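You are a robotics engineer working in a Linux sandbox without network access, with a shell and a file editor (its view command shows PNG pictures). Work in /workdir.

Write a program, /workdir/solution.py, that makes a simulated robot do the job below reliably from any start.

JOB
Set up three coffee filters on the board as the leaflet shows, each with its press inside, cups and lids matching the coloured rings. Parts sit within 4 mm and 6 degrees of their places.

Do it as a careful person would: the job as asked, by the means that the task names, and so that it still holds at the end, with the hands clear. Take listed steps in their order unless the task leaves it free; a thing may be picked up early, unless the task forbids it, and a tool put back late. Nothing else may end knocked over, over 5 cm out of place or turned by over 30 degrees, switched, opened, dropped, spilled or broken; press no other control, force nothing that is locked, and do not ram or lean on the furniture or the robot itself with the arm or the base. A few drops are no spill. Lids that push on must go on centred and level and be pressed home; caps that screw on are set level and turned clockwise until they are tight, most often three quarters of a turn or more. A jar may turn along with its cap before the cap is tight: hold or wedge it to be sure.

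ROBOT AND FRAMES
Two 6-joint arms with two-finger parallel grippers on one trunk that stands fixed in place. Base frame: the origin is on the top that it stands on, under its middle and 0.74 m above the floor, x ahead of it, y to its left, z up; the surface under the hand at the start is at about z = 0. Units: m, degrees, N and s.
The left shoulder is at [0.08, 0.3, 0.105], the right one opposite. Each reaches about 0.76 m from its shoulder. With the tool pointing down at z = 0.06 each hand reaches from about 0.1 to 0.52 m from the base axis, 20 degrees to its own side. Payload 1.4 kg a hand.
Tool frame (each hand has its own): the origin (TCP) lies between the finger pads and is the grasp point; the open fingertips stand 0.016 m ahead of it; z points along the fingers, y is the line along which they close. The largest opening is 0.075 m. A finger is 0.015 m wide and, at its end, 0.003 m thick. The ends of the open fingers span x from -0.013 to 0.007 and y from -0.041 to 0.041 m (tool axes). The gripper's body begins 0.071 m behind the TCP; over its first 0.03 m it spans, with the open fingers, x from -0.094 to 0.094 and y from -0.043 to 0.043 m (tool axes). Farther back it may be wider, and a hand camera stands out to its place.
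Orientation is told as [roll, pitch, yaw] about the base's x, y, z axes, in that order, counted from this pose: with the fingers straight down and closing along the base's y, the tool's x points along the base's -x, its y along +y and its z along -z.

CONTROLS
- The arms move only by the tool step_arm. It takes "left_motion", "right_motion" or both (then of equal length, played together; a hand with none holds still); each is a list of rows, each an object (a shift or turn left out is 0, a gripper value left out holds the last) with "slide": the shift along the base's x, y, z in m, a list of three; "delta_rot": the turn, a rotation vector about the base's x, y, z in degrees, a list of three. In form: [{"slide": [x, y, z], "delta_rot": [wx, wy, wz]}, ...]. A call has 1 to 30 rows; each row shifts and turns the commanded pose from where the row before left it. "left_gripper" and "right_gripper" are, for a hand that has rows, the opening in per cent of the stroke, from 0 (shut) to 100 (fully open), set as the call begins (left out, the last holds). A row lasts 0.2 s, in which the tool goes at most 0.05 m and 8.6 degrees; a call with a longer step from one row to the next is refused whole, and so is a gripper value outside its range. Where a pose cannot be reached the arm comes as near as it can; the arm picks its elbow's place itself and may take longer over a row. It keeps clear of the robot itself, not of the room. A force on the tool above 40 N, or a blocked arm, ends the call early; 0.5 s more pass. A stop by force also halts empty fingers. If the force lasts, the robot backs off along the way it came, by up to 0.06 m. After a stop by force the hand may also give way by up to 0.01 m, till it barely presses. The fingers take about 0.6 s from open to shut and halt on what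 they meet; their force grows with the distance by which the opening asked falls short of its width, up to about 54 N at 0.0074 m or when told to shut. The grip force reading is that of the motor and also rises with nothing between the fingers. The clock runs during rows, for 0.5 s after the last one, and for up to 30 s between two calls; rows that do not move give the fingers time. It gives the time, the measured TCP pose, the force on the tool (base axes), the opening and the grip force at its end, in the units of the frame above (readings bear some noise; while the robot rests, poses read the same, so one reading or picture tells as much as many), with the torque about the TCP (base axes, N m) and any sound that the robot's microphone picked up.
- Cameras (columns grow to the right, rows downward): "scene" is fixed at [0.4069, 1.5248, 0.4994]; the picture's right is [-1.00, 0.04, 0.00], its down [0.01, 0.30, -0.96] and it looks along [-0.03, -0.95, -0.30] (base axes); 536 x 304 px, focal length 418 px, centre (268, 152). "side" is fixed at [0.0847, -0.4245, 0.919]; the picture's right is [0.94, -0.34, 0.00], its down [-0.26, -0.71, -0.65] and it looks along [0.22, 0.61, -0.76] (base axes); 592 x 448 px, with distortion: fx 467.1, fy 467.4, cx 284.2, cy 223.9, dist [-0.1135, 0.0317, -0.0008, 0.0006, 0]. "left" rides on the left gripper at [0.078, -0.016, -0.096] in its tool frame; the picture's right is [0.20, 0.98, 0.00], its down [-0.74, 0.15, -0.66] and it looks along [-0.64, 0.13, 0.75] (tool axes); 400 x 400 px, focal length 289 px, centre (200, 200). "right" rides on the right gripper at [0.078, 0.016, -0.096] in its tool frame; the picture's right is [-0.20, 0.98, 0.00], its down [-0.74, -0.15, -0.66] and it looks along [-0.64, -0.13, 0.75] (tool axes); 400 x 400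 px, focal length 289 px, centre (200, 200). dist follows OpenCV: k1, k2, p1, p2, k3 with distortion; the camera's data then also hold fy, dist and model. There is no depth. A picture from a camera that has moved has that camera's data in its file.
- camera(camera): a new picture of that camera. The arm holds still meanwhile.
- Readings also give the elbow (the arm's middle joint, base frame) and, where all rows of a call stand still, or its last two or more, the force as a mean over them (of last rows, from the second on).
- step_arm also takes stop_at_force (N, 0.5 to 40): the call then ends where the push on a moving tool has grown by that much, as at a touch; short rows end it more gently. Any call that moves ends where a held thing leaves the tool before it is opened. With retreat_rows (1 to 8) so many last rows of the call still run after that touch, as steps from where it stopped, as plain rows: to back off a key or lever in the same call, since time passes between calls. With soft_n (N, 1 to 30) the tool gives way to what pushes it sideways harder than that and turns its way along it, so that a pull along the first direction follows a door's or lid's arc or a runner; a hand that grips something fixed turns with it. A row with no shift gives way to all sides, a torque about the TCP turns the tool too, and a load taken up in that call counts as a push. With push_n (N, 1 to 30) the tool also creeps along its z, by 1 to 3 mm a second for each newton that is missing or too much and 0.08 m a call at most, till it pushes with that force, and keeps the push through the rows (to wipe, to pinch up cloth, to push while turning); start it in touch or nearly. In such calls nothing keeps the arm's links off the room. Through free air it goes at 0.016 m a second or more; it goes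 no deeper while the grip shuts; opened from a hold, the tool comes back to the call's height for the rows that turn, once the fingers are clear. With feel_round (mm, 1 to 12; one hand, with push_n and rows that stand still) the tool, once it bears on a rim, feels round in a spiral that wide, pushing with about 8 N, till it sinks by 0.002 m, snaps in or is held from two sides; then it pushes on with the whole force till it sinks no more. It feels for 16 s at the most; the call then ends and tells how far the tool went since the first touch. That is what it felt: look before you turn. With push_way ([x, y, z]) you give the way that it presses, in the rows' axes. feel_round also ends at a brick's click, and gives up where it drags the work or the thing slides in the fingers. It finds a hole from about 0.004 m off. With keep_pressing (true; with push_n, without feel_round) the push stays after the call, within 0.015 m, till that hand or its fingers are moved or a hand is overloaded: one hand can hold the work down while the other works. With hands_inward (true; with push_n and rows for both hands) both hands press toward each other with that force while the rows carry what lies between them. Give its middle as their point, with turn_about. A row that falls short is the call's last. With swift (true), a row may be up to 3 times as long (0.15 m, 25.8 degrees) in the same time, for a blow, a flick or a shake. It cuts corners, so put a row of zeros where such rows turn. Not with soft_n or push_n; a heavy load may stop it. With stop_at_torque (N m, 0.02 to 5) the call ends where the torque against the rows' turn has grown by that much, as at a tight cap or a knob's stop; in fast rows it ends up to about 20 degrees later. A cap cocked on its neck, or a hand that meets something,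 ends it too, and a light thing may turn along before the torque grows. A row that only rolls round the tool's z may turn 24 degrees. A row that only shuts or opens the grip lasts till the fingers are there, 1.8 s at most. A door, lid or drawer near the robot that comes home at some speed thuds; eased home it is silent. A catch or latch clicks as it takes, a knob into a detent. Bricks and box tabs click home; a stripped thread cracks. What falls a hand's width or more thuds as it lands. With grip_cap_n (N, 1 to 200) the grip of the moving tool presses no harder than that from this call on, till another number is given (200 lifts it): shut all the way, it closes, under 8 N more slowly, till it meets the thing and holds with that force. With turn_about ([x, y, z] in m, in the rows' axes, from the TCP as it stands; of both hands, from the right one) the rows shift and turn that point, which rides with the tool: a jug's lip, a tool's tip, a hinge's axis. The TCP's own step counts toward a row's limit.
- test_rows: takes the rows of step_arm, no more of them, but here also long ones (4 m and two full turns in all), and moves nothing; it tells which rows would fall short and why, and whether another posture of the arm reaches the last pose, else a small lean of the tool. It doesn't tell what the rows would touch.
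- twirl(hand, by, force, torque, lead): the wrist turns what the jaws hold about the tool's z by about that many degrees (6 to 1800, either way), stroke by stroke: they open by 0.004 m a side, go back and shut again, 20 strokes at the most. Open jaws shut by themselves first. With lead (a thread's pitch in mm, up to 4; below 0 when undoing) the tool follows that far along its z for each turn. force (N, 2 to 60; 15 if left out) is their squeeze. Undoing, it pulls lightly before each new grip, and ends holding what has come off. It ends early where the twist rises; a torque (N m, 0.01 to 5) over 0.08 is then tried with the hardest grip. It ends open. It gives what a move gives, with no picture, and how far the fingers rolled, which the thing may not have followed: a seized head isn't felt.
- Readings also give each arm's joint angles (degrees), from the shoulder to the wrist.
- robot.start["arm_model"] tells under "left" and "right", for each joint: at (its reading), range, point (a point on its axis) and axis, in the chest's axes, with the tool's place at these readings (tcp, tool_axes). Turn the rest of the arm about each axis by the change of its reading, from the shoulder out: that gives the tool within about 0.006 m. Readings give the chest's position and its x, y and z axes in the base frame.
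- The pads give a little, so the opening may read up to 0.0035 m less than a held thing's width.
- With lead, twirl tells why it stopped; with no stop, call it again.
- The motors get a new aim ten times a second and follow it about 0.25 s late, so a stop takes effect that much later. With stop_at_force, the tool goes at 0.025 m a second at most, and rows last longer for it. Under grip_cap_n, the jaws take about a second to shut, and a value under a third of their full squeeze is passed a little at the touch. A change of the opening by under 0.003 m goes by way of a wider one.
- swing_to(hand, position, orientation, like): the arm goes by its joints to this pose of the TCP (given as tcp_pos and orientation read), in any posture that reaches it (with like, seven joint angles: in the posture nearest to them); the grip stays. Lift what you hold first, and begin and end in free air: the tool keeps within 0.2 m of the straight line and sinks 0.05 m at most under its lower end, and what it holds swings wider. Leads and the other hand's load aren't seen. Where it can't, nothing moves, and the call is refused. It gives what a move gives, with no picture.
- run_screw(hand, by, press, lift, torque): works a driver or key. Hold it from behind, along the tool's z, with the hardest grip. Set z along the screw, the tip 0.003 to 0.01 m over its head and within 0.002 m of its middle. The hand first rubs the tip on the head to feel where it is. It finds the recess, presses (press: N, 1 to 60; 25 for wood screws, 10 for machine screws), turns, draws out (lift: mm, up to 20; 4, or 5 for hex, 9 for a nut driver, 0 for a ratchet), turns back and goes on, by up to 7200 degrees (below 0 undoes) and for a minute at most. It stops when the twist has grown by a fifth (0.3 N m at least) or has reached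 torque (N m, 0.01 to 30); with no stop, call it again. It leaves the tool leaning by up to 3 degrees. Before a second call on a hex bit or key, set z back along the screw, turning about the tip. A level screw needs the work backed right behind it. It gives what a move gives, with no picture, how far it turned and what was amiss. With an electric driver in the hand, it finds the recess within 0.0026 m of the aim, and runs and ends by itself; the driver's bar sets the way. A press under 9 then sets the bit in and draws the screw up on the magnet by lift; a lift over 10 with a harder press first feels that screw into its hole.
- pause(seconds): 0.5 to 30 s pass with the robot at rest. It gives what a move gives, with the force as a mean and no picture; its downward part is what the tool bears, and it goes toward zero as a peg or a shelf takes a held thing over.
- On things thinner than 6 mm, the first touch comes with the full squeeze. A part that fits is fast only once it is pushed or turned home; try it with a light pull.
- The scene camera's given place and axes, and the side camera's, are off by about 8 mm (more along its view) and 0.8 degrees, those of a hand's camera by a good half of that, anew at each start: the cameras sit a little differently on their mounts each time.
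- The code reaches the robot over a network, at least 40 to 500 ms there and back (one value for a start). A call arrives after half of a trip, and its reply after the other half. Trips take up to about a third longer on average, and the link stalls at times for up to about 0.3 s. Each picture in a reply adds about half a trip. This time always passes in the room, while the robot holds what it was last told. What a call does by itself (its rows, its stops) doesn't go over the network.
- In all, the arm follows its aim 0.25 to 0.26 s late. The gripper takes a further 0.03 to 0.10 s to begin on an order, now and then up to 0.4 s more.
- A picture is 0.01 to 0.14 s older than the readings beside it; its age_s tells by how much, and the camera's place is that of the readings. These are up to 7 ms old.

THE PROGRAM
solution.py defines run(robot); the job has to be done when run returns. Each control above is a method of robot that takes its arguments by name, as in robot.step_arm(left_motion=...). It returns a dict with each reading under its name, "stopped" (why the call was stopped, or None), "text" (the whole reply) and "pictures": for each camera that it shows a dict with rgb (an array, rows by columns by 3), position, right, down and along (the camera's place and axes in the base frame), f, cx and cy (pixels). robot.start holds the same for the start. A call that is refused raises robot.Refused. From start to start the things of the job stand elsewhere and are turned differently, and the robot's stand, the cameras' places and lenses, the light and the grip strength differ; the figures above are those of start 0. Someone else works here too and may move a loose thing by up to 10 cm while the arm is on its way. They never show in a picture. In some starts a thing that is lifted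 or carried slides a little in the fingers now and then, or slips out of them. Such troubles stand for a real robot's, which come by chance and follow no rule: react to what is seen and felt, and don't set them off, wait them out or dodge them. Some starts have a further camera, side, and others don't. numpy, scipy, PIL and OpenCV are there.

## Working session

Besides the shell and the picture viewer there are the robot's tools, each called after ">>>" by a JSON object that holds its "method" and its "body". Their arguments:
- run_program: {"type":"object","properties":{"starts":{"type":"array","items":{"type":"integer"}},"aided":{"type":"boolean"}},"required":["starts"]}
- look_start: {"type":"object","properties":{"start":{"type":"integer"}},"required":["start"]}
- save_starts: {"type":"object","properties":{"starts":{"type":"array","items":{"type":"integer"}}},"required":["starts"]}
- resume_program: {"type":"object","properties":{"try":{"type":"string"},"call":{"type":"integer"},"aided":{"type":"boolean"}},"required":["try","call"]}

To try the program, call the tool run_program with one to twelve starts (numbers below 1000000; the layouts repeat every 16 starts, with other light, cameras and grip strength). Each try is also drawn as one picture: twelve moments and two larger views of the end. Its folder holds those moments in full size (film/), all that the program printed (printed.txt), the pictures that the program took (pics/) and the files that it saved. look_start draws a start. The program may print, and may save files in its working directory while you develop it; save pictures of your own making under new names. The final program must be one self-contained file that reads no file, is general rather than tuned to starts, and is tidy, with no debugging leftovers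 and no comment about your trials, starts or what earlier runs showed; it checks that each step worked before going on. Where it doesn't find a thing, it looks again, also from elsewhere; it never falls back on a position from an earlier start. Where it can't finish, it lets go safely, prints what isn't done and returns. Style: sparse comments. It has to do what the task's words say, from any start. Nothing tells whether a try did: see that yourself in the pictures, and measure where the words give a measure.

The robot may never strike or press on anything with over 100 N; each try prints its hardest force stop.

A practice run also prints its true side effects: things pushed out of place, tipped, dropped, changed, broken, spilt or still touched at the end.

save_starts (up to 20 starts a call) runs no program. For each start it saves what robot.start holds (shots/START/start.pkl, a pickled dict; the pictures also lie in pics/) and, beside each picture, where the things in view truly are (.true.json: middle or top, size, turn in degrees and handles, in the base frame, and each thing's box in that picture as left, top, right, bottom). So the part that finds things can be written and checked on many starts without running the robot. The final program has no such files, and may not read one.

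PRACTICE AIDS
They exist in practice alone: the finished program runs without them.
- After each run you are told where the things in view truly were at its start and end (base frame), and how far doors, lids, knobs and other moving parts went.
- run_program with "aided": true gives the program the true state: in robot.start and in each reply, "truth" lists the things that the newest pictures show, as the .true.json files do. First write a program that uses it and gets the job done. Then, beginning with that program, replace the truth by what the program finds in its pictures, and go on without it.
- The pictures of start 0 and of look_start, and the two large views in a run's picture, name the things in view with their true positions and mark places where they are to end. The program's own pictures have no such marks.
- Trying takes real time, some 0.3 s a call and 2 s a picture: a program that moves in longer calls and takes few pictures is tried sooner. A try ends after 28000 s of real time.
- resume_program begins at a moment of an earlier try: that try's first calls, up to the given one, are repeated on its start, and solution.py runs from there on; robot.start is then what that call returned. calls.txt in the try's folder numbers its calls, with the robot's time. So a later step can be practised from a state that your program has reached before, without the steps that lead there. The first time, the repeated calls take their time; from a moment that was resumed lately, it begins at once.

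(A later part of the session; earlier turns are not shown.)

```bash
cd /workdir && ls && ls runs | tail -30 && wc -l src/*.py && cat src/a_geom.py src/b_shapes.py
```

```text
__pycache__
dev
mont.py
pics
runs
shots
solution.py
src
start0
view
002_start5
003_start0
004_start0
005_start1
005_start11
005_start5
005_start8
007_start0
007_start1
008_start2
008_start3
008_start4
008_start5
008_start6
008_start7
  139 src/a_geom.py
  123 src/b_shapes.py
  181 src/c_vision.py
  166 src/d_world.py
  222 src/e_sight.py
  221 src/f_plan.py
   80 src/g_arm.py
  252 src/h_job.py
 1384 total
"""Sets up three coffee filters: glasses into the board, then cups, presses and lids.

The hand camera is the measuring tool. Outlines of the round parts are fitted in each
picture, and all fits together give the parts' places and the arm's own errors.
"""
import cv2
import numpy as np
from scipy.linalg import block_diag
from scipy.spatial import ConvexHull
from scipy.spatial.transform import Rotation

MM = 1e-3
DEG = np.pi / 180
EX, EY, UP = np.eye(3)
TOOL_DOWN = np.diag([-1.0, 1.0, -1.0])
CROSS = np.cross(np.eye(3), np.eye(3)[:, None]).reshape(3, 9)
JOINTS = [0, 1, 3, 4, 5, 6]
STROKE = 0.075


def dot(a, b):
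    return np.einsum('...i,...i', a, b)


def norm(v):
    return np.sqrt(dot(v, v))


def unit(v):
    return v / (norm(v)[..., None] + 1e-12)


def skew(v):
    return (np.asarray(v) @ CROSS).reshape(np.shape(v) + (3,))


def rot(v):
    v = np.asarray(v, float)
    angle, K = norm(v)[..., None, None], skew(unit(v))
    return np.eye(3) + np.sin(angle) * K + (1 - np.cos(angle)) * K @ K


def rotvec(R):
    return Rotation.from_matrix(R).as_rotvec()


def apply(R, v):
    return (R @ np.asarray(v)[..., None])[..., 0]


def cross(a, b):
    return apply(skew(a), b)


def wrap(a):
    return (a + np.pi) % (2 * np.pi) - np.pi


def heading(v):
    return np.arctan2(v[..., 1], v[..., 0])


def lean(axis):
    return np.arccos(np.clip(axis[..., 2], -1, 1))


def swing(a, b):
    """The shortest turn that takes direction a to direction b."""
    n = cross(a, b)
    return rot(unit(n) * np.arctan2(norm(n), a @ b))


def tool_axes(yaw, tilt):
    """Jaws closing level, fingers leaning by tilt toward the heading yaw."""
    yaw, tilt = np.broadcast_arrays(yaw, tilt)
    return rot(yaw[..., None] * UP) @ rot(-tilt[..., None] * EY) @ TOOL_DOWN


def read_pose(reply, hand):
    turn = Rotation.from_euler('xyz', reply[hand + '_orientation'], degrees=True)
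    return np.array(reply[hand + '_tcp_pos']), turn.as_matrix() @ TOOL_DOWN


class Chain:
    """Kinematics of one arm, in batches, referred to the posture SQUARE."""
    SQUARE = np.array([0, 0, 90, 90, 90, 0]) * DEG

    def __init__(self, start, hand):
        model, chest = start['arm_model'][hand], np.array(start['chest position'])
        self.limits = np.array(model['range'])[JOINTS] * DEG
        self.at = np.array(model['at'])[JOINTS] * DEG
        self.points = np.array(model['point'])[JOINTS] + chest
        self.axes = unit(np.array(model['axis'])[JOINTS])
        self.tcp, self.R = np.array(model['tcp']) + chest, np.array(model['tool_axes']).T
        self.tcp, _, self.points, axes = self.forward(self.SQUARE)
        self.at, self.axes, self.R = self.SQUARE, axes.round(), TOOL_DOWN
        self.foot = self.points[0] * [1, 1, 0]
        self.points[:, 1] = self.foot[1]
        self.wrist = np.r_[self.points[5, :2], self.points[4, 2]]

    def forward(self, q):
        """Tool place and axes, and each joint's point and axis."""
        q = np.asarray(q)
        R, t = np.broadcast_to(np.eye(3), q.shape[:-1] + (3, 3)), np.zeros(q.shape[:-1] + (3,))
        points, axes = [], []
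        for i, (point, axis) in enumerate(zip(self.points, self.axes)):
            points.append(R @ point + t)
            axes.append(R @ axis)
            R = R @ rot((q[..., i, None] - self.at[i]) * axis)
            t = points[-1] - R @ point
        return R @ self.tcp + t, R @ self.R, np.stack(points, -2), np.stack(axes, -2)

    def inverse(self, p, R):
        """Joint angles, and how far the elbow stays from straight (below 0: out of reach)."""
        D = R @ self.R.T
        w = p + D @ (self.wrist - self.tcp) - self.foot
        M = rot(-heading(w)[..., None] * UP) @ D
        pitch = np.arctan2(M[..., 0, 2], M[..., 2, 2])
        side = np.arcsin(np.clip(-M[..., 1, 2], -1, 1))
        roll = np.arctan2(M[..., 1, 0], M[..., 1, 1])

        def plane(v):
            return v[..., 2] + 1j * v[..., 0]

        shoulder, elbow, knuckle = self.points[1:4]
        upper, fore = plane(elbow - shoulder), plane(knuckle - elbow)
        goal = (w[..., 2] + 1j * norm(w[..., :2]) - plane(shoulder - self.foot)
                + plane(knuckle - self.wrist) * np.exp(1j * pitch))
        cos = (abs(goal) ** 2 - abs(upper) ** 2 - abs(fore) ** 2) / (2 * abs(upper * fore))
        bend = np.arccos(np.clip(cos, -1, 1))
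        d3 = bend - np.angle(fore / upper)
        d2 = np.angle(goal / (upper + fore * np.exp(1j * d3)))
        q = self.at + np.stack([heading(w) * self.axes[0, 2], d2, d3, pitch - d2 - d3,
                                side * self.axes[4, 0], roll * self.axes[5, 2]], -1)
        return q, bend - 10 * DEG

    def room(self, q):
        return np.minimum(q - self.limits[:, 0], self.limits[:, 1] - q).min(-1)


class Shape:
    """A part that is round about its upright axis, given as (radius, height) in mm.

    profile runs from the middle of the foot outward and up. marks are further visible
    circles, with a band's width (0: a change of colour). bulk is a set of cylinders (radius,
    bottom, top) that holds the part, and main is the circle by which it is found.
    """

    def __init__(self, profile=(), marks=(), bulk=(), main=None):
        self.profile = np.reshape(profile, (-1, 2)) * MM
        self.marks = np.reshape(marks, (-1, 3)) * MM
        self.bulk = np.reshape(bulk, (-1, 3)) * MM
        self.main = np.array(main) * MM
        self.radius, self.height = np.vstack([self.profile, self.marks[:, :2]]).max(0)

    def outline(self, away, high, scale):
        """Edge points for an eye at (away, 0, high): place, tangent, line width, circle."""
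        rows = []

        def add(r, z, a, tangent, width, circle):
            X = np.stack(np.broadcast_arrays(r * np.cos(a), r * np.sin(a), z), -1)
            rows.append(np.c_[X, np.broadcast_to(tangent, X.shape), np.tile([width, circle], (len(X), 1))])

        def around(r):
            n = int(np.clip(2 * np.pi * r * scale / 3.5, 6, 90))
            a = (np.arange(n) + 0.5) * 2 * np.pi / n
            return a, np.c_[-np.sin(a), np.cos(a), 0 * a]

        r, z = self.profile.T
        dr, dz = np.diff(r), np.diff(z)
        swell, base = dz * away, dz * r[:-1] + dr * (high - z[:-1])
        for k in range(len(dr)):
            if k and dr[k - 1] * dz[k] > dz[k - 1] * dr[k]:
                a, t = around(r[k])
                rim = (swell[k] * np.cos(a) > base[k]) != (swell[k - 1] * np.cos(a) > base[k - 1])
                add(r[k], z[k], a[rim], t[rim], 0, k)
            n = int(np.hypot(dr[k], dz[k] * away / np.hypot(away, high)) * scale / 4)
            if n and swell[k] > abs(base[k]):
                s = (np.arange(n) + 0.5) / n
                for a in np.arccos(base[k] / swell[k]) * np.array([-1, 1]):
                    t = [dr[k] * np.cos(a), dr[k] * np.sin(a), dz[k]]
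                    add(r[k] + s * dr[k], z[k] + s * dz[k], a, unit(np.array(t)), 0, 20 + k)
        if rows:
            edges = np.vstack(rows)
            rows = [edges[~self.blocks(edges[:, :3], np.array([away, 0, high]), 2.5 * MM)]]
        for k, (radius, level, width) in enumerate(self.marks):
            add(radius, level, *around(radius), width, 40 + k)
        return np.vstack(rows)

    def blocks(self, X, eye, skin=0):
        """Which lines of sight from the points X to the eye pass through the part."""
        if not len(self.profile):
            return np.zeros(len(X), bool)
        r, z = self.profile[:-1].T
        dr, dz = np.diff(self.profile, axis=0).T
        dz = np.where(abs(dz) < 1e-5, 1e-5, dz)
        d = unit(eye - X)
        r0, r1 = r + (X[:, 2:] - z) * dr / dz, d[:, 2:] * dr / dz
        a = dot(d[:, :2], d[:, :2])[:, None] - r1 ** 2
        b = dot(X[:, :2], d[:, :2])[:, None] - r0 * r1
        square = b * b - a * (dot(X[:, :2], X[:, :2])[:, None] - r0 ** 2)
        t = (-b + np.sqrt(abs(square)) * np.array([-1, 1])[:, None, None]) / (a + 1e-15)
        s = (X[:, 2:] + t * d[:, 2:] - z) / dz
        hit = (square > 0) & (s >= 0) & (s <= 1) & (t > skin) & (t < norm(eye - X)[:, None])
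        return hit.any((0, 2))


SHAPES = {
    'ring': Shape(marks=[(36, 31.1, 0), (29.75, 31.1, 0)], main=(36, 31)),
    'glass': Shape([(0, 1), (25.1, 1), (29.6, 74)], [(28.4, 73.7, 2.4), (23.2, 21, 0)],
                   bulk=[(30, 0, 75)], main=(28.4, 73.7)),
    'cup': Shape([(0, 0), (24, 0), (24, 5.3), (37.6, 5.3), (38.9, 8.5), (28.1, 8.5), (28, 57), (27.4, 57.3),
                  (26.6, 22), (0, 22)], bulk=[(39, 0, 10), (29, 0, 58)], main=(27.6, 57.2)),
    'press': Shape([(0, 1.4), (24.2, 1.4), (24.25, 3), (3.4, 3), (3.4, 16.2), (6.5, 16.2), (6.3, 27.4), (0, 27.4)],
                   bulk=[(25, 0, 3), (7, 0, 28)], main=(24.25, 2.5)),
    'lid': Shape([(0, 0), (23.2, 0), (23.2, 7.2), (29.6, 7.2), (29.55, 8.1), (22, 11.5), (12, 14.2), (7, 15),
                  (6.95, 27.2), (0, 27.2)], bulk=[(30, 0, 10), (20, 0, 15), (8, 0, 28)], main=(29.6, 7.7)),
}
COLOURS = ('red', 'gold', 'green')
BOARD = np.array([0.165, 0.056, 0.031])

# Sections of a finger from its tip back: tool z, tool x of its far edge, thickness.
FINGER = np.array([(15.2, -5, 2.5), (-12, -29, 7.5), (-25, -41, 12.7), (-62, -62, 29)]) * MM
FINGER_EDGE = 6.5 * MM
# Its outline for the hand camera, with y counted from the pad.
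FINGER_OUTLINE = np.array([(-41, 1.76, -25.1), (-21.6, 0.2, -4.1), (-5.1, 0, 14.9), (5.75, 0, 15),
                           (6.5, 2.54, 15.15), (6.5, 7.45, -12), (6.7, 12.66, -25.1)]) * MM
PALM = np.array([(-0.094, 0.002), (-0.08, 0.08), (-0.12, -0.067)])


def corners(spans):
    return np.stack(np.meshgrid(*spans), -1).reshape(-1, 3)


def hand_hulls(width):
    """The fingers and the palm as convex bodies in the tool frame."""
    bodies = [corners(PALM)]
    for side in (-1, 1):
        for piece in (FINGER[:2], FINGER[1:]):
            bodies.append([(x, side * (width / 2 + y), z) for z, far, thick in piece
                           for x in (FINGER_EDGE, far) for y in (0, thick)])
    return [ConvexHull(body).equations for body in bodies]


def hull_blocks(planes, X, eye, margin):
    near = planes[:, :3] @ eye + planes[:, 3] - margin
    far = X @ planes[:, :3].T + planes[:, 3] - margin
    t = near / (near - far + 1e-15)
    enter = np.where(near > 0, np.where(far > 0, 2, t), 0).max(1)
    leave = np.where((near <= 0) & (far > 0), t, 1).min(1)
    return enter < leave


def finger_outline(width):
    points, tangents = [], []
    for side in (-1, 1):
        line = (FINGER_OUTLINE + EY * width / 2) * [1, side, 1]
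        for a, b, n in zip(line, line[1:], (7, 8, 6, 3, 12, 8)):
            points.append(a + np.linspace(0.18, 0.82, n)[:, None] * (b - a))
            tangents += [unit(b - a)] * n
    return np.vstack(points), np.array(tangents)
```

```bash
cd /workdir && cat src/c_vision.py src/d_world.py
```

```text
class Picture:
    """One picture of a hand camera; eye and axes are the camera's estimated pose."""

    def __init__(self, data):
        self.f, self.centre = data['f'], np.array([data['cx'], data['cy']]) - 0.5
        rgb = np.asarray(data['rgb'], np.float32)
        self.size = np.array(rgb.shape[1::-1])
        gain = np.clip(200 / np.percentile(rgb.max(2), 85), 0.8, 2.0)
        self.rgb = cv2.GaussianBlur(rgb * np.float32(gain), (0, 0), 0.6)
        energy, _ = grain(self.rgb, 1.0, 1)
        self.floor = 6 + 3 * float(np.percentile(energy, 40))
        self.fine = grain(self.rgb, 0.8, self.floor)[1]
        self.coarse = grain(self.rgb, 1.6, self.floor)[1]
        high, low = self.rgb.max(2), self.rgb.min(2)
        self.table = np.median(self.rgb[(high >= 0.7 * np.percentile(high, 85)) & (low >= 0.55 * high)], 0)
        self.eye, self.axes = np.zeros(3), np.eye(3)

    def project(self, X):
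        Y = (X - self.eye) @ self.axes
        return Y[..., :2] / np.maximum(Y[..., 2:], 0.01) * self.f + self.centre, Y

    def inside(self, X, border=4):
        uv, Y = self.project(X)
        return (Y[..., 2] > 0.03) & ((uv > border) & (uv < self.size - 1 - border)).all(-1)

    def sample(self, uv, image=None):
        maps = uv.reshape(-1, *uv.shape[-2:]).astype(np.float32)
        values = cv2.remap(self.rgb if image is None else image, maps, None,
                           cv2.INTER_CUBIC if image is None else cv2.INTER_LINEAR,
                           borderMode=cv2.BORDER_REPLICATE)
        return values.reshape(*uv.shape[:-1], -1)

    def geometry(self, X, tangent):
        """Pixels, edge normals, and how each pixel moves with its point."""
        uv, Y = self.project(X)
        depth = np.maximum(Y[:, 2], 0.01)[:, None, None]
        flow = (self.axes.T[:2] - Y[:, :2, None] / depth * self.axes[:, 2]) * self.f / depth
        return uv, unit(apply(flow, tangent))[:, ::-1] * [1, -1], flow

    def agreement(self, uv, normal, field):
        """From 1 where an edge runs as expected to -1 where one runs across."""
        twice = np.c_[normal[:, 0] ** 2 - normal[:, 1] ** 2, 2 * normal[:, 0] * normal[:, 1]]
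        return dot(self.sample(uv, field), twice)

    def edges(self, uv, normal, widths, reach):
        """Offset along each normal to the likeliest edge or band, and its weight."""
        offsets = np.arange(-reach - 1, reach + 1.01, 0.5)
        half = np.where(widths > 0, np.maximum(widths / 2, 1.0), 0)[:, None]

        def slope(shift):
            points = uv[:, None] + normal[:, None] * (offsets + shift)[..., None]
            return self.sample(points + normal[:, None] / 2) - self.sample(points - normal[:, None] / 2)

        strength = np.sqrt(np.maximum(dot(slope(half), slope(-half)) * np.where(half > 0, -1, 1), 0))
        before, here, after = strength[:, :-2], strength[:, 1:-1], strength[:, 2:]
        peak = (here >= after) & (here > before)
        best = np.argmax(peak * np.sqrt(here) * np.exp(-0.5 * (offsets[1:-1] / reach) ** 2), 1)
        a, b, c, found = (v[np.arange(len(uv)), best] for v in (before, here, after, peak))
        offset = offsets[1:-1][best] + found * 0.25 * (a - c) / np.minimum(a - 2 * b + c, -1e-6)
        along = np.mean([self.agreement(uv + normal * (offset[:, None] + s), normal, self.fine) for s in (half, -half)], 0)
        return offset, found * np.clip(along / 0.6, 0, 1) * np.clip(b / np.sqrt(self.floor) - 0.7, 0, 1)


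def grain(rgb, blur, floor):
    """Edge energy, and edge direction as a doubled angle that fades below the floor."""
    gx, gy = cv2.Sobel(rgb, -1, 1, 0) / 8, cv2.Sobel(rgb, -1, 0, 1) / 8
    xx, xy, yy = (cv2.GaussianBlur(dot(a, b), (0, 0), blur) for a, b in ((gx, gx), (gx, gy), (gy, gy)))
    return xx + yy, np.dstack([xx - yy, 2 * xy]) / (xx + yy + np.float32(floor))[..., None]


def axis_of(pose):
    """A part's pose is the middle of its foot, and x and y of its axis."""
    return np.r_[pose[3:5], np.sqrt(max(1 - pose[3:5] @ pose[3:5], 0.01))]


def frame_of(pose, toward=EX):
    z = axis_of(pose)
    y = unit(cross(z, toward + 1e-9))
    return np.array([cross(y, z), y, z]).T


class Outline:
    """The edge points of a part that a picture should show."""

    def __init__(self, pic, shape, pose, hidden):
        sight = pic.eye - pose[:3]
        R = frame_of(pose, sight)
        self.scale = pic.f / norm(sight - R[:, 2] * shape.height / 2)
        rows = shape.outline(sight @ R[:, 0], sight @ R[:, 2], self.scale)
        X = pose[:3] + rows[:, :3] @ R.T
        seen = pic.inside(X)
        if seen.any():
            seen[seen] = ~hidden(X[seen])
        self.share, rows = seen.mean(), rows[seen]
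        self.X, self.tangent = X[seen], rows[:, 3:6] @ R.T
        self.uv, self.normal, flow = pic.geometry(self.X, self.tangent)
        arm = self.X - pose[:3]
        turn = -skew(arm) @ skew(R[:, 2])[:, :2]
        self.flow = np.concatenate([flow, flow @ turn], 2)
        self.jacobian = (self.normal[:, None] @ self.flow)[:, 0]
        radial = unit(arm - np.outer(arm @ R[:, 2], R[:, 2]))
        self.swell = np.c_[dot(self.jacobian[:, :3], radial), self.jacobian[:, :3] @ R[:, 2]]
        self.widths, self.circle = rows[:, 6] * abs(self.swell[:, 0]), rows[:, 7]


def search(pic, uv, normal, flow, spread):
    """The change of pose, within what is plausible, that lays an outline best on edges."""
    root = np.linalg.cholesky(spread)
    _, size, ways = np.linalg.svd((normal[:, None] @ flow)[:, 0] @ root, full_matrices=False)
    size, pitch = size / np.sqrt(len(uv)) + 1e-9, 0.9
    while np.prod(2 * (3.2 * size // pitch) + 1) > 12000:
        pitch *= 1.15
    ticks = [np.arange(-(3.2 * s // pitch), 3.2 * s // pitch + 1) * pitch / s for s in size]
    grid = np.stack(np.meshgrid(*ticks), -1).reshape(-1, len(size))
    grid = grid[norm(grid) < 3.8]
    steps = grid @ ways @ root.T
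    some = slice(None, None, len(uv) // 70 + 1)
    moved = uv[some] + np.tensordot(steps, flow[some], (1, 2))
    score = pic.agreement(moved, normal[some], pic.coarse).mean(1)
    return steps[np.argmax(score - 0.006 * dot(grid, grid))]


def settle(jacobian, offset, weight, known, error, tolerance):
    """Robust least squares against a prior; gives the step and the final weights."""
    step = np.zeros(len(known))
    for _ in range(4):
        w = weight / (1 + ((offset - jacobian @ step) / tolerance) ** 2) ** 2 / 0.5 ** 2
        step = np.linalg.solve(jacobian.T * w @ jacobian + known, jacobian.T @ (w * offset) - known @ error)
    return step, w


def whitened(information, pull):
    """Rows and values of unit-noise measurements that hold the same information."""
    size, ways = np.linalg.eigh(information)
    ways, size = ways[:, size > 1e-3], np.sqrt(size[size > 1e-3])
    return ways.T * size[:, None], ways.T @ pull / size


class Fit:
    """A part's pose as one picture shows it, starting from a guess with its covariance."""

    def __init__(self, pic, shape, guess, spread, hidden, hunt=True):
        self.pose, self.quality, self.support = guess.copy(), 0.0, 0.0
        line = Outline(pic, shape, guess, hidden)
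        self.share = line.share
        if len(line.uv) < 12:
            return
        if hunt:
            self.pose += search(pic, line.uv, line.normal, line.flow, spread)
        known = np.linalg.inv(spread)
        for reach in (3.5, 2.5, 2.0, 1.5):
            line = Outline(pic, shape, self.pose, hidden)
            if len(line.uv) < 12:
                return
            tolerance = 0.8 + 0.3 * MM * line.scale
            offset, weight = pic.edges(line.uv, line.normal, line.widths, reach)
            step, w = settle(line.jacobian, offset, weight, known, self.pose - guess, tolerance * reach / 1.5)
            self.pose += step
        offset = offset - line.jacobian @ step
        good = weight * (abs(offset) < tolerance)
        self.share, self.quality, self.support = line.share, good.mean(), good.sum()
        self.dbg = line, offset, weight, good

        # Each circle may be a little off in radius and height, and the whole in place.
        blur = np.hypot(0.15 * MM, 0.2 / line.scale)
        own = line.circle[:, None] == np.unique(line.circle)
        slack = np.c_[(own[:, :, None] * line.swell[:, None]).reshape(len(own), -1) * blur,
                      line.jacobian * [blur, blur, blur, 0.3 * DEG, 0.3 * DEG]]
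        A = np.c_[line.jacobian, slack]
        H, b = A.T * w @ A, A.T @ (w * offset)
        K = np.linalg.solve(H[5:, 5:] + np.eye(len(H) - 5), H[5:, :5])
        self.rows, self.values = whitened(H[:5, :5] - H[:5, 5:] @ K, b[:5] - K.T @ b[5:])
        self.place, self.axis = (self.pose[:3] - pic.eye) @ pic.axes, axis_of(self.pose) @ pic.axes

    def sound(self):
        return self.quality > 0.6 and self.support > 25

    def pose_in(self, pic):
        return np.r_[pic.eye + pic.axes @ self.place, (pic.axes @ self.axis)[:2]]


class Thing:
    def __init__(self, kind, colour, at):
        self.kind, self.colour, self.shape = kind, colour, SHAPES[kind]
        self.slot = slice(at, at + 5)
        self.found, self.base = False, None
        self.hits = self.misses = 0

    def __str__(self):
        return f'{self.colour} {self.kind}' if self.colour else self.kind


class World:
    """A Kalman filter over the arm's errors, the camera's mount and the things' poses."""
    OFFSET, STAND, MOUNT, SAG, PLAY, REST = (slice(*s) for s in ((0, 6), (6, 12), (12, 18), (18, 24), (24, 30), (30, 36)))
    PRIOR = np.r_[[2 * DEG] * 6, [2 * MM] * 3, [0.7 * DEG] * 3, [4 * MM] * 3, [0.35 * DEG] * 3,
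                  np.array([0.01, 0.7, 0.7, 2, 2, 2]) * DEG, [0.1 * DEG] * 6, [0.6 * MM] * 3, [0.12 * DEG] * 3]
    STANDING = np.array([20 * MM, 20 * MM, 0.15 * MM, 0.1 * DEG, 0.1 * DEG])

    def __init__(self, chain, hand):
        self.chain = chain
        side = 1 if hand == 'left' else -1
        along, right = unit(np.array([-0.643, side * 0.133, 0.754])), np.array([side * 0.2025, 0.979, 0])
        down = unit(cross(along, right))
        self.lens, self.lens_axes = np.array([0.0782, -side * 0.0162, -0.0964]), np.array([cross(down, along), down, along]).T
        self.things = [Thing(kind, colour if kind in ('ring', 'cup', 'lid') else None, 36 + 15 * i + 5 * k)
                       for i, kind in enumerate(SHAPES) for k, colour in enumerate(COLOURS)]
        self.x = np.zeros(36 + 5 * len(self.things))
        self.P = np.diag(np.r_[self.PRIOR, np.tile(self.STANDING, len(self.things))] ** 2)
        self.q, self.way = np.zeros(6), np.zeros(6)

    def pose(self, thing):
        return self.x[thing.slot].copy()

    def place(self, thing):
        return self.pose(thing)[:3]

    def of_kind(self, kind):
        return [t for t in self.things if t.kind == kind]

    def put(self, thing, pose, sigma, near=None):
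        """Forgets what was known of a thing; it now shares the errors of near."""
        s = thing.slot
        self.P[s] = 0 if near is None else self.P[near.slot]
        self.P[:, s] = 0 if near is None else self.P[:, near.slot]
        self.x[s], thing.found, thing.misses = pose, True, 0
        self.loosen(thing, sigma)

    def loosen(self, thing, sigma):
        self.P[thing.slot, thing.slot] += np.diag(np.square(sigma))

    def moments(self, q):
        """The weight that each joint carries, roughly, in kg m."""
        p, _, points, axes = self.chain.forward(q)
        masses = ((0.8, points[..., 2, :], 2), (1.2, points[..., 3, :], 3), (1.0, (p + 2 * points[..., 5, :]) / 3, 6))
        return sum(m * dot(axes, cross(c[..., None, :] - points, -UP)) * (np.arange(6) < n) for m, c, n in masses)

    def bend(self, q, way):
        return self.x[self.OFFSET] + self.x[self.SAG] * self.moments(q) + self.x[self.PLAY] * way

    def tool(self, q, way=0):
        """Where the tool and the joints truly are at the joint readings q."""
        p, R, points, axes = self.chain.forward(q + self.bend(q, way))
        foot, stand, rest = self.chain.foot, self.x[self.STAND], self.x[self.REST]
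        B = rot(stand[3:])
        p, points = ((v - foot) @ B.T + foot + stand[:3] + rest[:3] for v in (p, points))
        return p, rot(rest[3:]) @ B @ R, points, axes @ B.T

    def joints(self, p, R, way=0):
        """The joint readings that truly put the tool at a pose, and their room to the limits."""
        foot, stand, rest = self.chain.foot, self.x[self.STAND], self.x[self.REST]
        B = rot(stand[3:])
        q, stretch = self.chain.inverse((p - foot - stand[:3] - rest[:3]) @ B + foot, (rot(rest[3:]) @ B).T @ R)
        q = q - self.bend(q, way)
        return q, np.minimum(self.chain.room(q), stretch)

    def mount(self):
        mount = self.x[self.MOUNT]
        return self.lens + mount[:3], rot(mount[3:]) @ self.lens_axes

    def advance(self, q, way):
        """What the model doesn't explain fades and arises anew as the arm moves."""
        keep = 0.96 * np.exp(-norm(q - self.q) / (30 * DEG))
        s, self.q, self.way = self.REST, q, way
        self.x[s] *= keep
        self.P[s] *= keep
        self.P[:, s] *= keep
        self.P[s, s] += np.diag(self.PRIOR[s] ** 2) * (1 - keep ** 2)

    def aim(self, pic):
        """Sets the picture's pose, and gives its derivative (shift, turn) by the state."""
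        p, R, points, axes = self.tool(self.q, self.way)
        lens, lens_axes = self.mount()
        pic.eye, pic.axes = p + R @ lens, R @ lens_axes

        def about(point):
            return np.block([[np.eye(3), -skew(pic.eye - point)], [np.zeros((3, 3)), np.eye(3)]])

        J = np.zeros((6, len(self.x)))
        J[:, self.OFFSET] = joints = np.c_[cross(axes, pic.eye - points), axes].T
        J[:, self.SAG], J[:, self.PLAY] = joints * self.moments(self.q), joints * self.way
        J[:, self.STAND], J[:, self.REST], J[:, self.MOUNT] = about(self.chain.foot), about(p), block_diag(R, R)
        return J

    def apparent(self, pic, thing, pose):
        """How the pose at which a thing appears in the picture depends on the state."""
        J = self.aim(pic)
        H = np.r_[-J[:3] + skew(pose[:3] - pic.eye) @ J[3:], (skew(axis_of(pose)) @ J[3:])[:2]]
        if thing:
            H[:, thing.slot] = np.eye(5)
        return H

    def spread(self, pic, thing):
        H = self.apparent(pic, thing, self.pose(thing))
        return H @ self.P @ H.T

    def update(self, measure, gate=np.inf):
        """measure() gives rows and misfits of unit noise; it is linearised twice."""
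        before = self.x.copy()
        for _ in range(2):
            H, misfit = measure()
            misfit = misfit + H @ (self.x - before)
            S = H @ self.P @ H.T + np.eye(len(H))
            if misfit @ np.linalg.solve(S, misfit) > gate:
                self.x = before
                return False
            gain = np.linalg.solve(S, H @ self.P).T
            self.x = before + gain @ misfit
        self.P = self.P - gain @ S @ gain.T
        self.P = (self.P + self.P.T) / 2
        return True

    def absorb(self, pic, thing, fit, gate=30):
        def measure():
            H = self.apparent(pic, thing, self.pose(thing))
            return fit.rows @ H, fit.values + fit.rows @ (fit.pose_in(pic) - self.pose(thing))

        taken = self.update(measure, gate)
        self.aim(pic)
        return taken

    def find_fingers(self, pic, width):
        """Measures the camera's mount by the outline of the open fingers."""
        X, tangent = finger_outline(width)
        s, before = self.MOUNT, self.x.copy()
        spread = self.P[s, s] + np.diag([0.3 * MM] * 3 + [0.05 * DEG] * 3) ** 2
        for reach in (0, 4, 3, 2, 1.5, 1.5):
            pic.eye, pic.axes = self.mount()
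            uv, normal, flow = pic.geometry(X, tangent)
            flow = np.concatenate([-flow, flow @ skew(X - pic.eye)], 2)
            if not reach:
                self.x[s] += search(pic, uv, normal, flow, spread)
                continue
            J = (normal[:, None] @ flow)[:, 0]
            offset, weight = pic.edges(uv, normal, np.zeros(len(uv)), reach)
            step, w = settle(J, offset, weight, np.linalg.inv(spread), (self.x - before)[s], reach)
            self.x[s] += step
        offset, found, self.x = offset - J @ step, self.x[s].copy(), before
        self.dbg = (found, uv, normal, offset, weight)
        if np.mean(weight * (abs(offset) < 1.2)) < 0.7:
            return False
        rows, values = whitened(J.T * w @ J / 4, J.T @ (w * offset) / 4)
        H = np.zeros((len(rows), len(self.x)))
        H[:, s] = rows
        return self.update(lambda: (H, values + rows @ (found - self.x[s])), 40)
```

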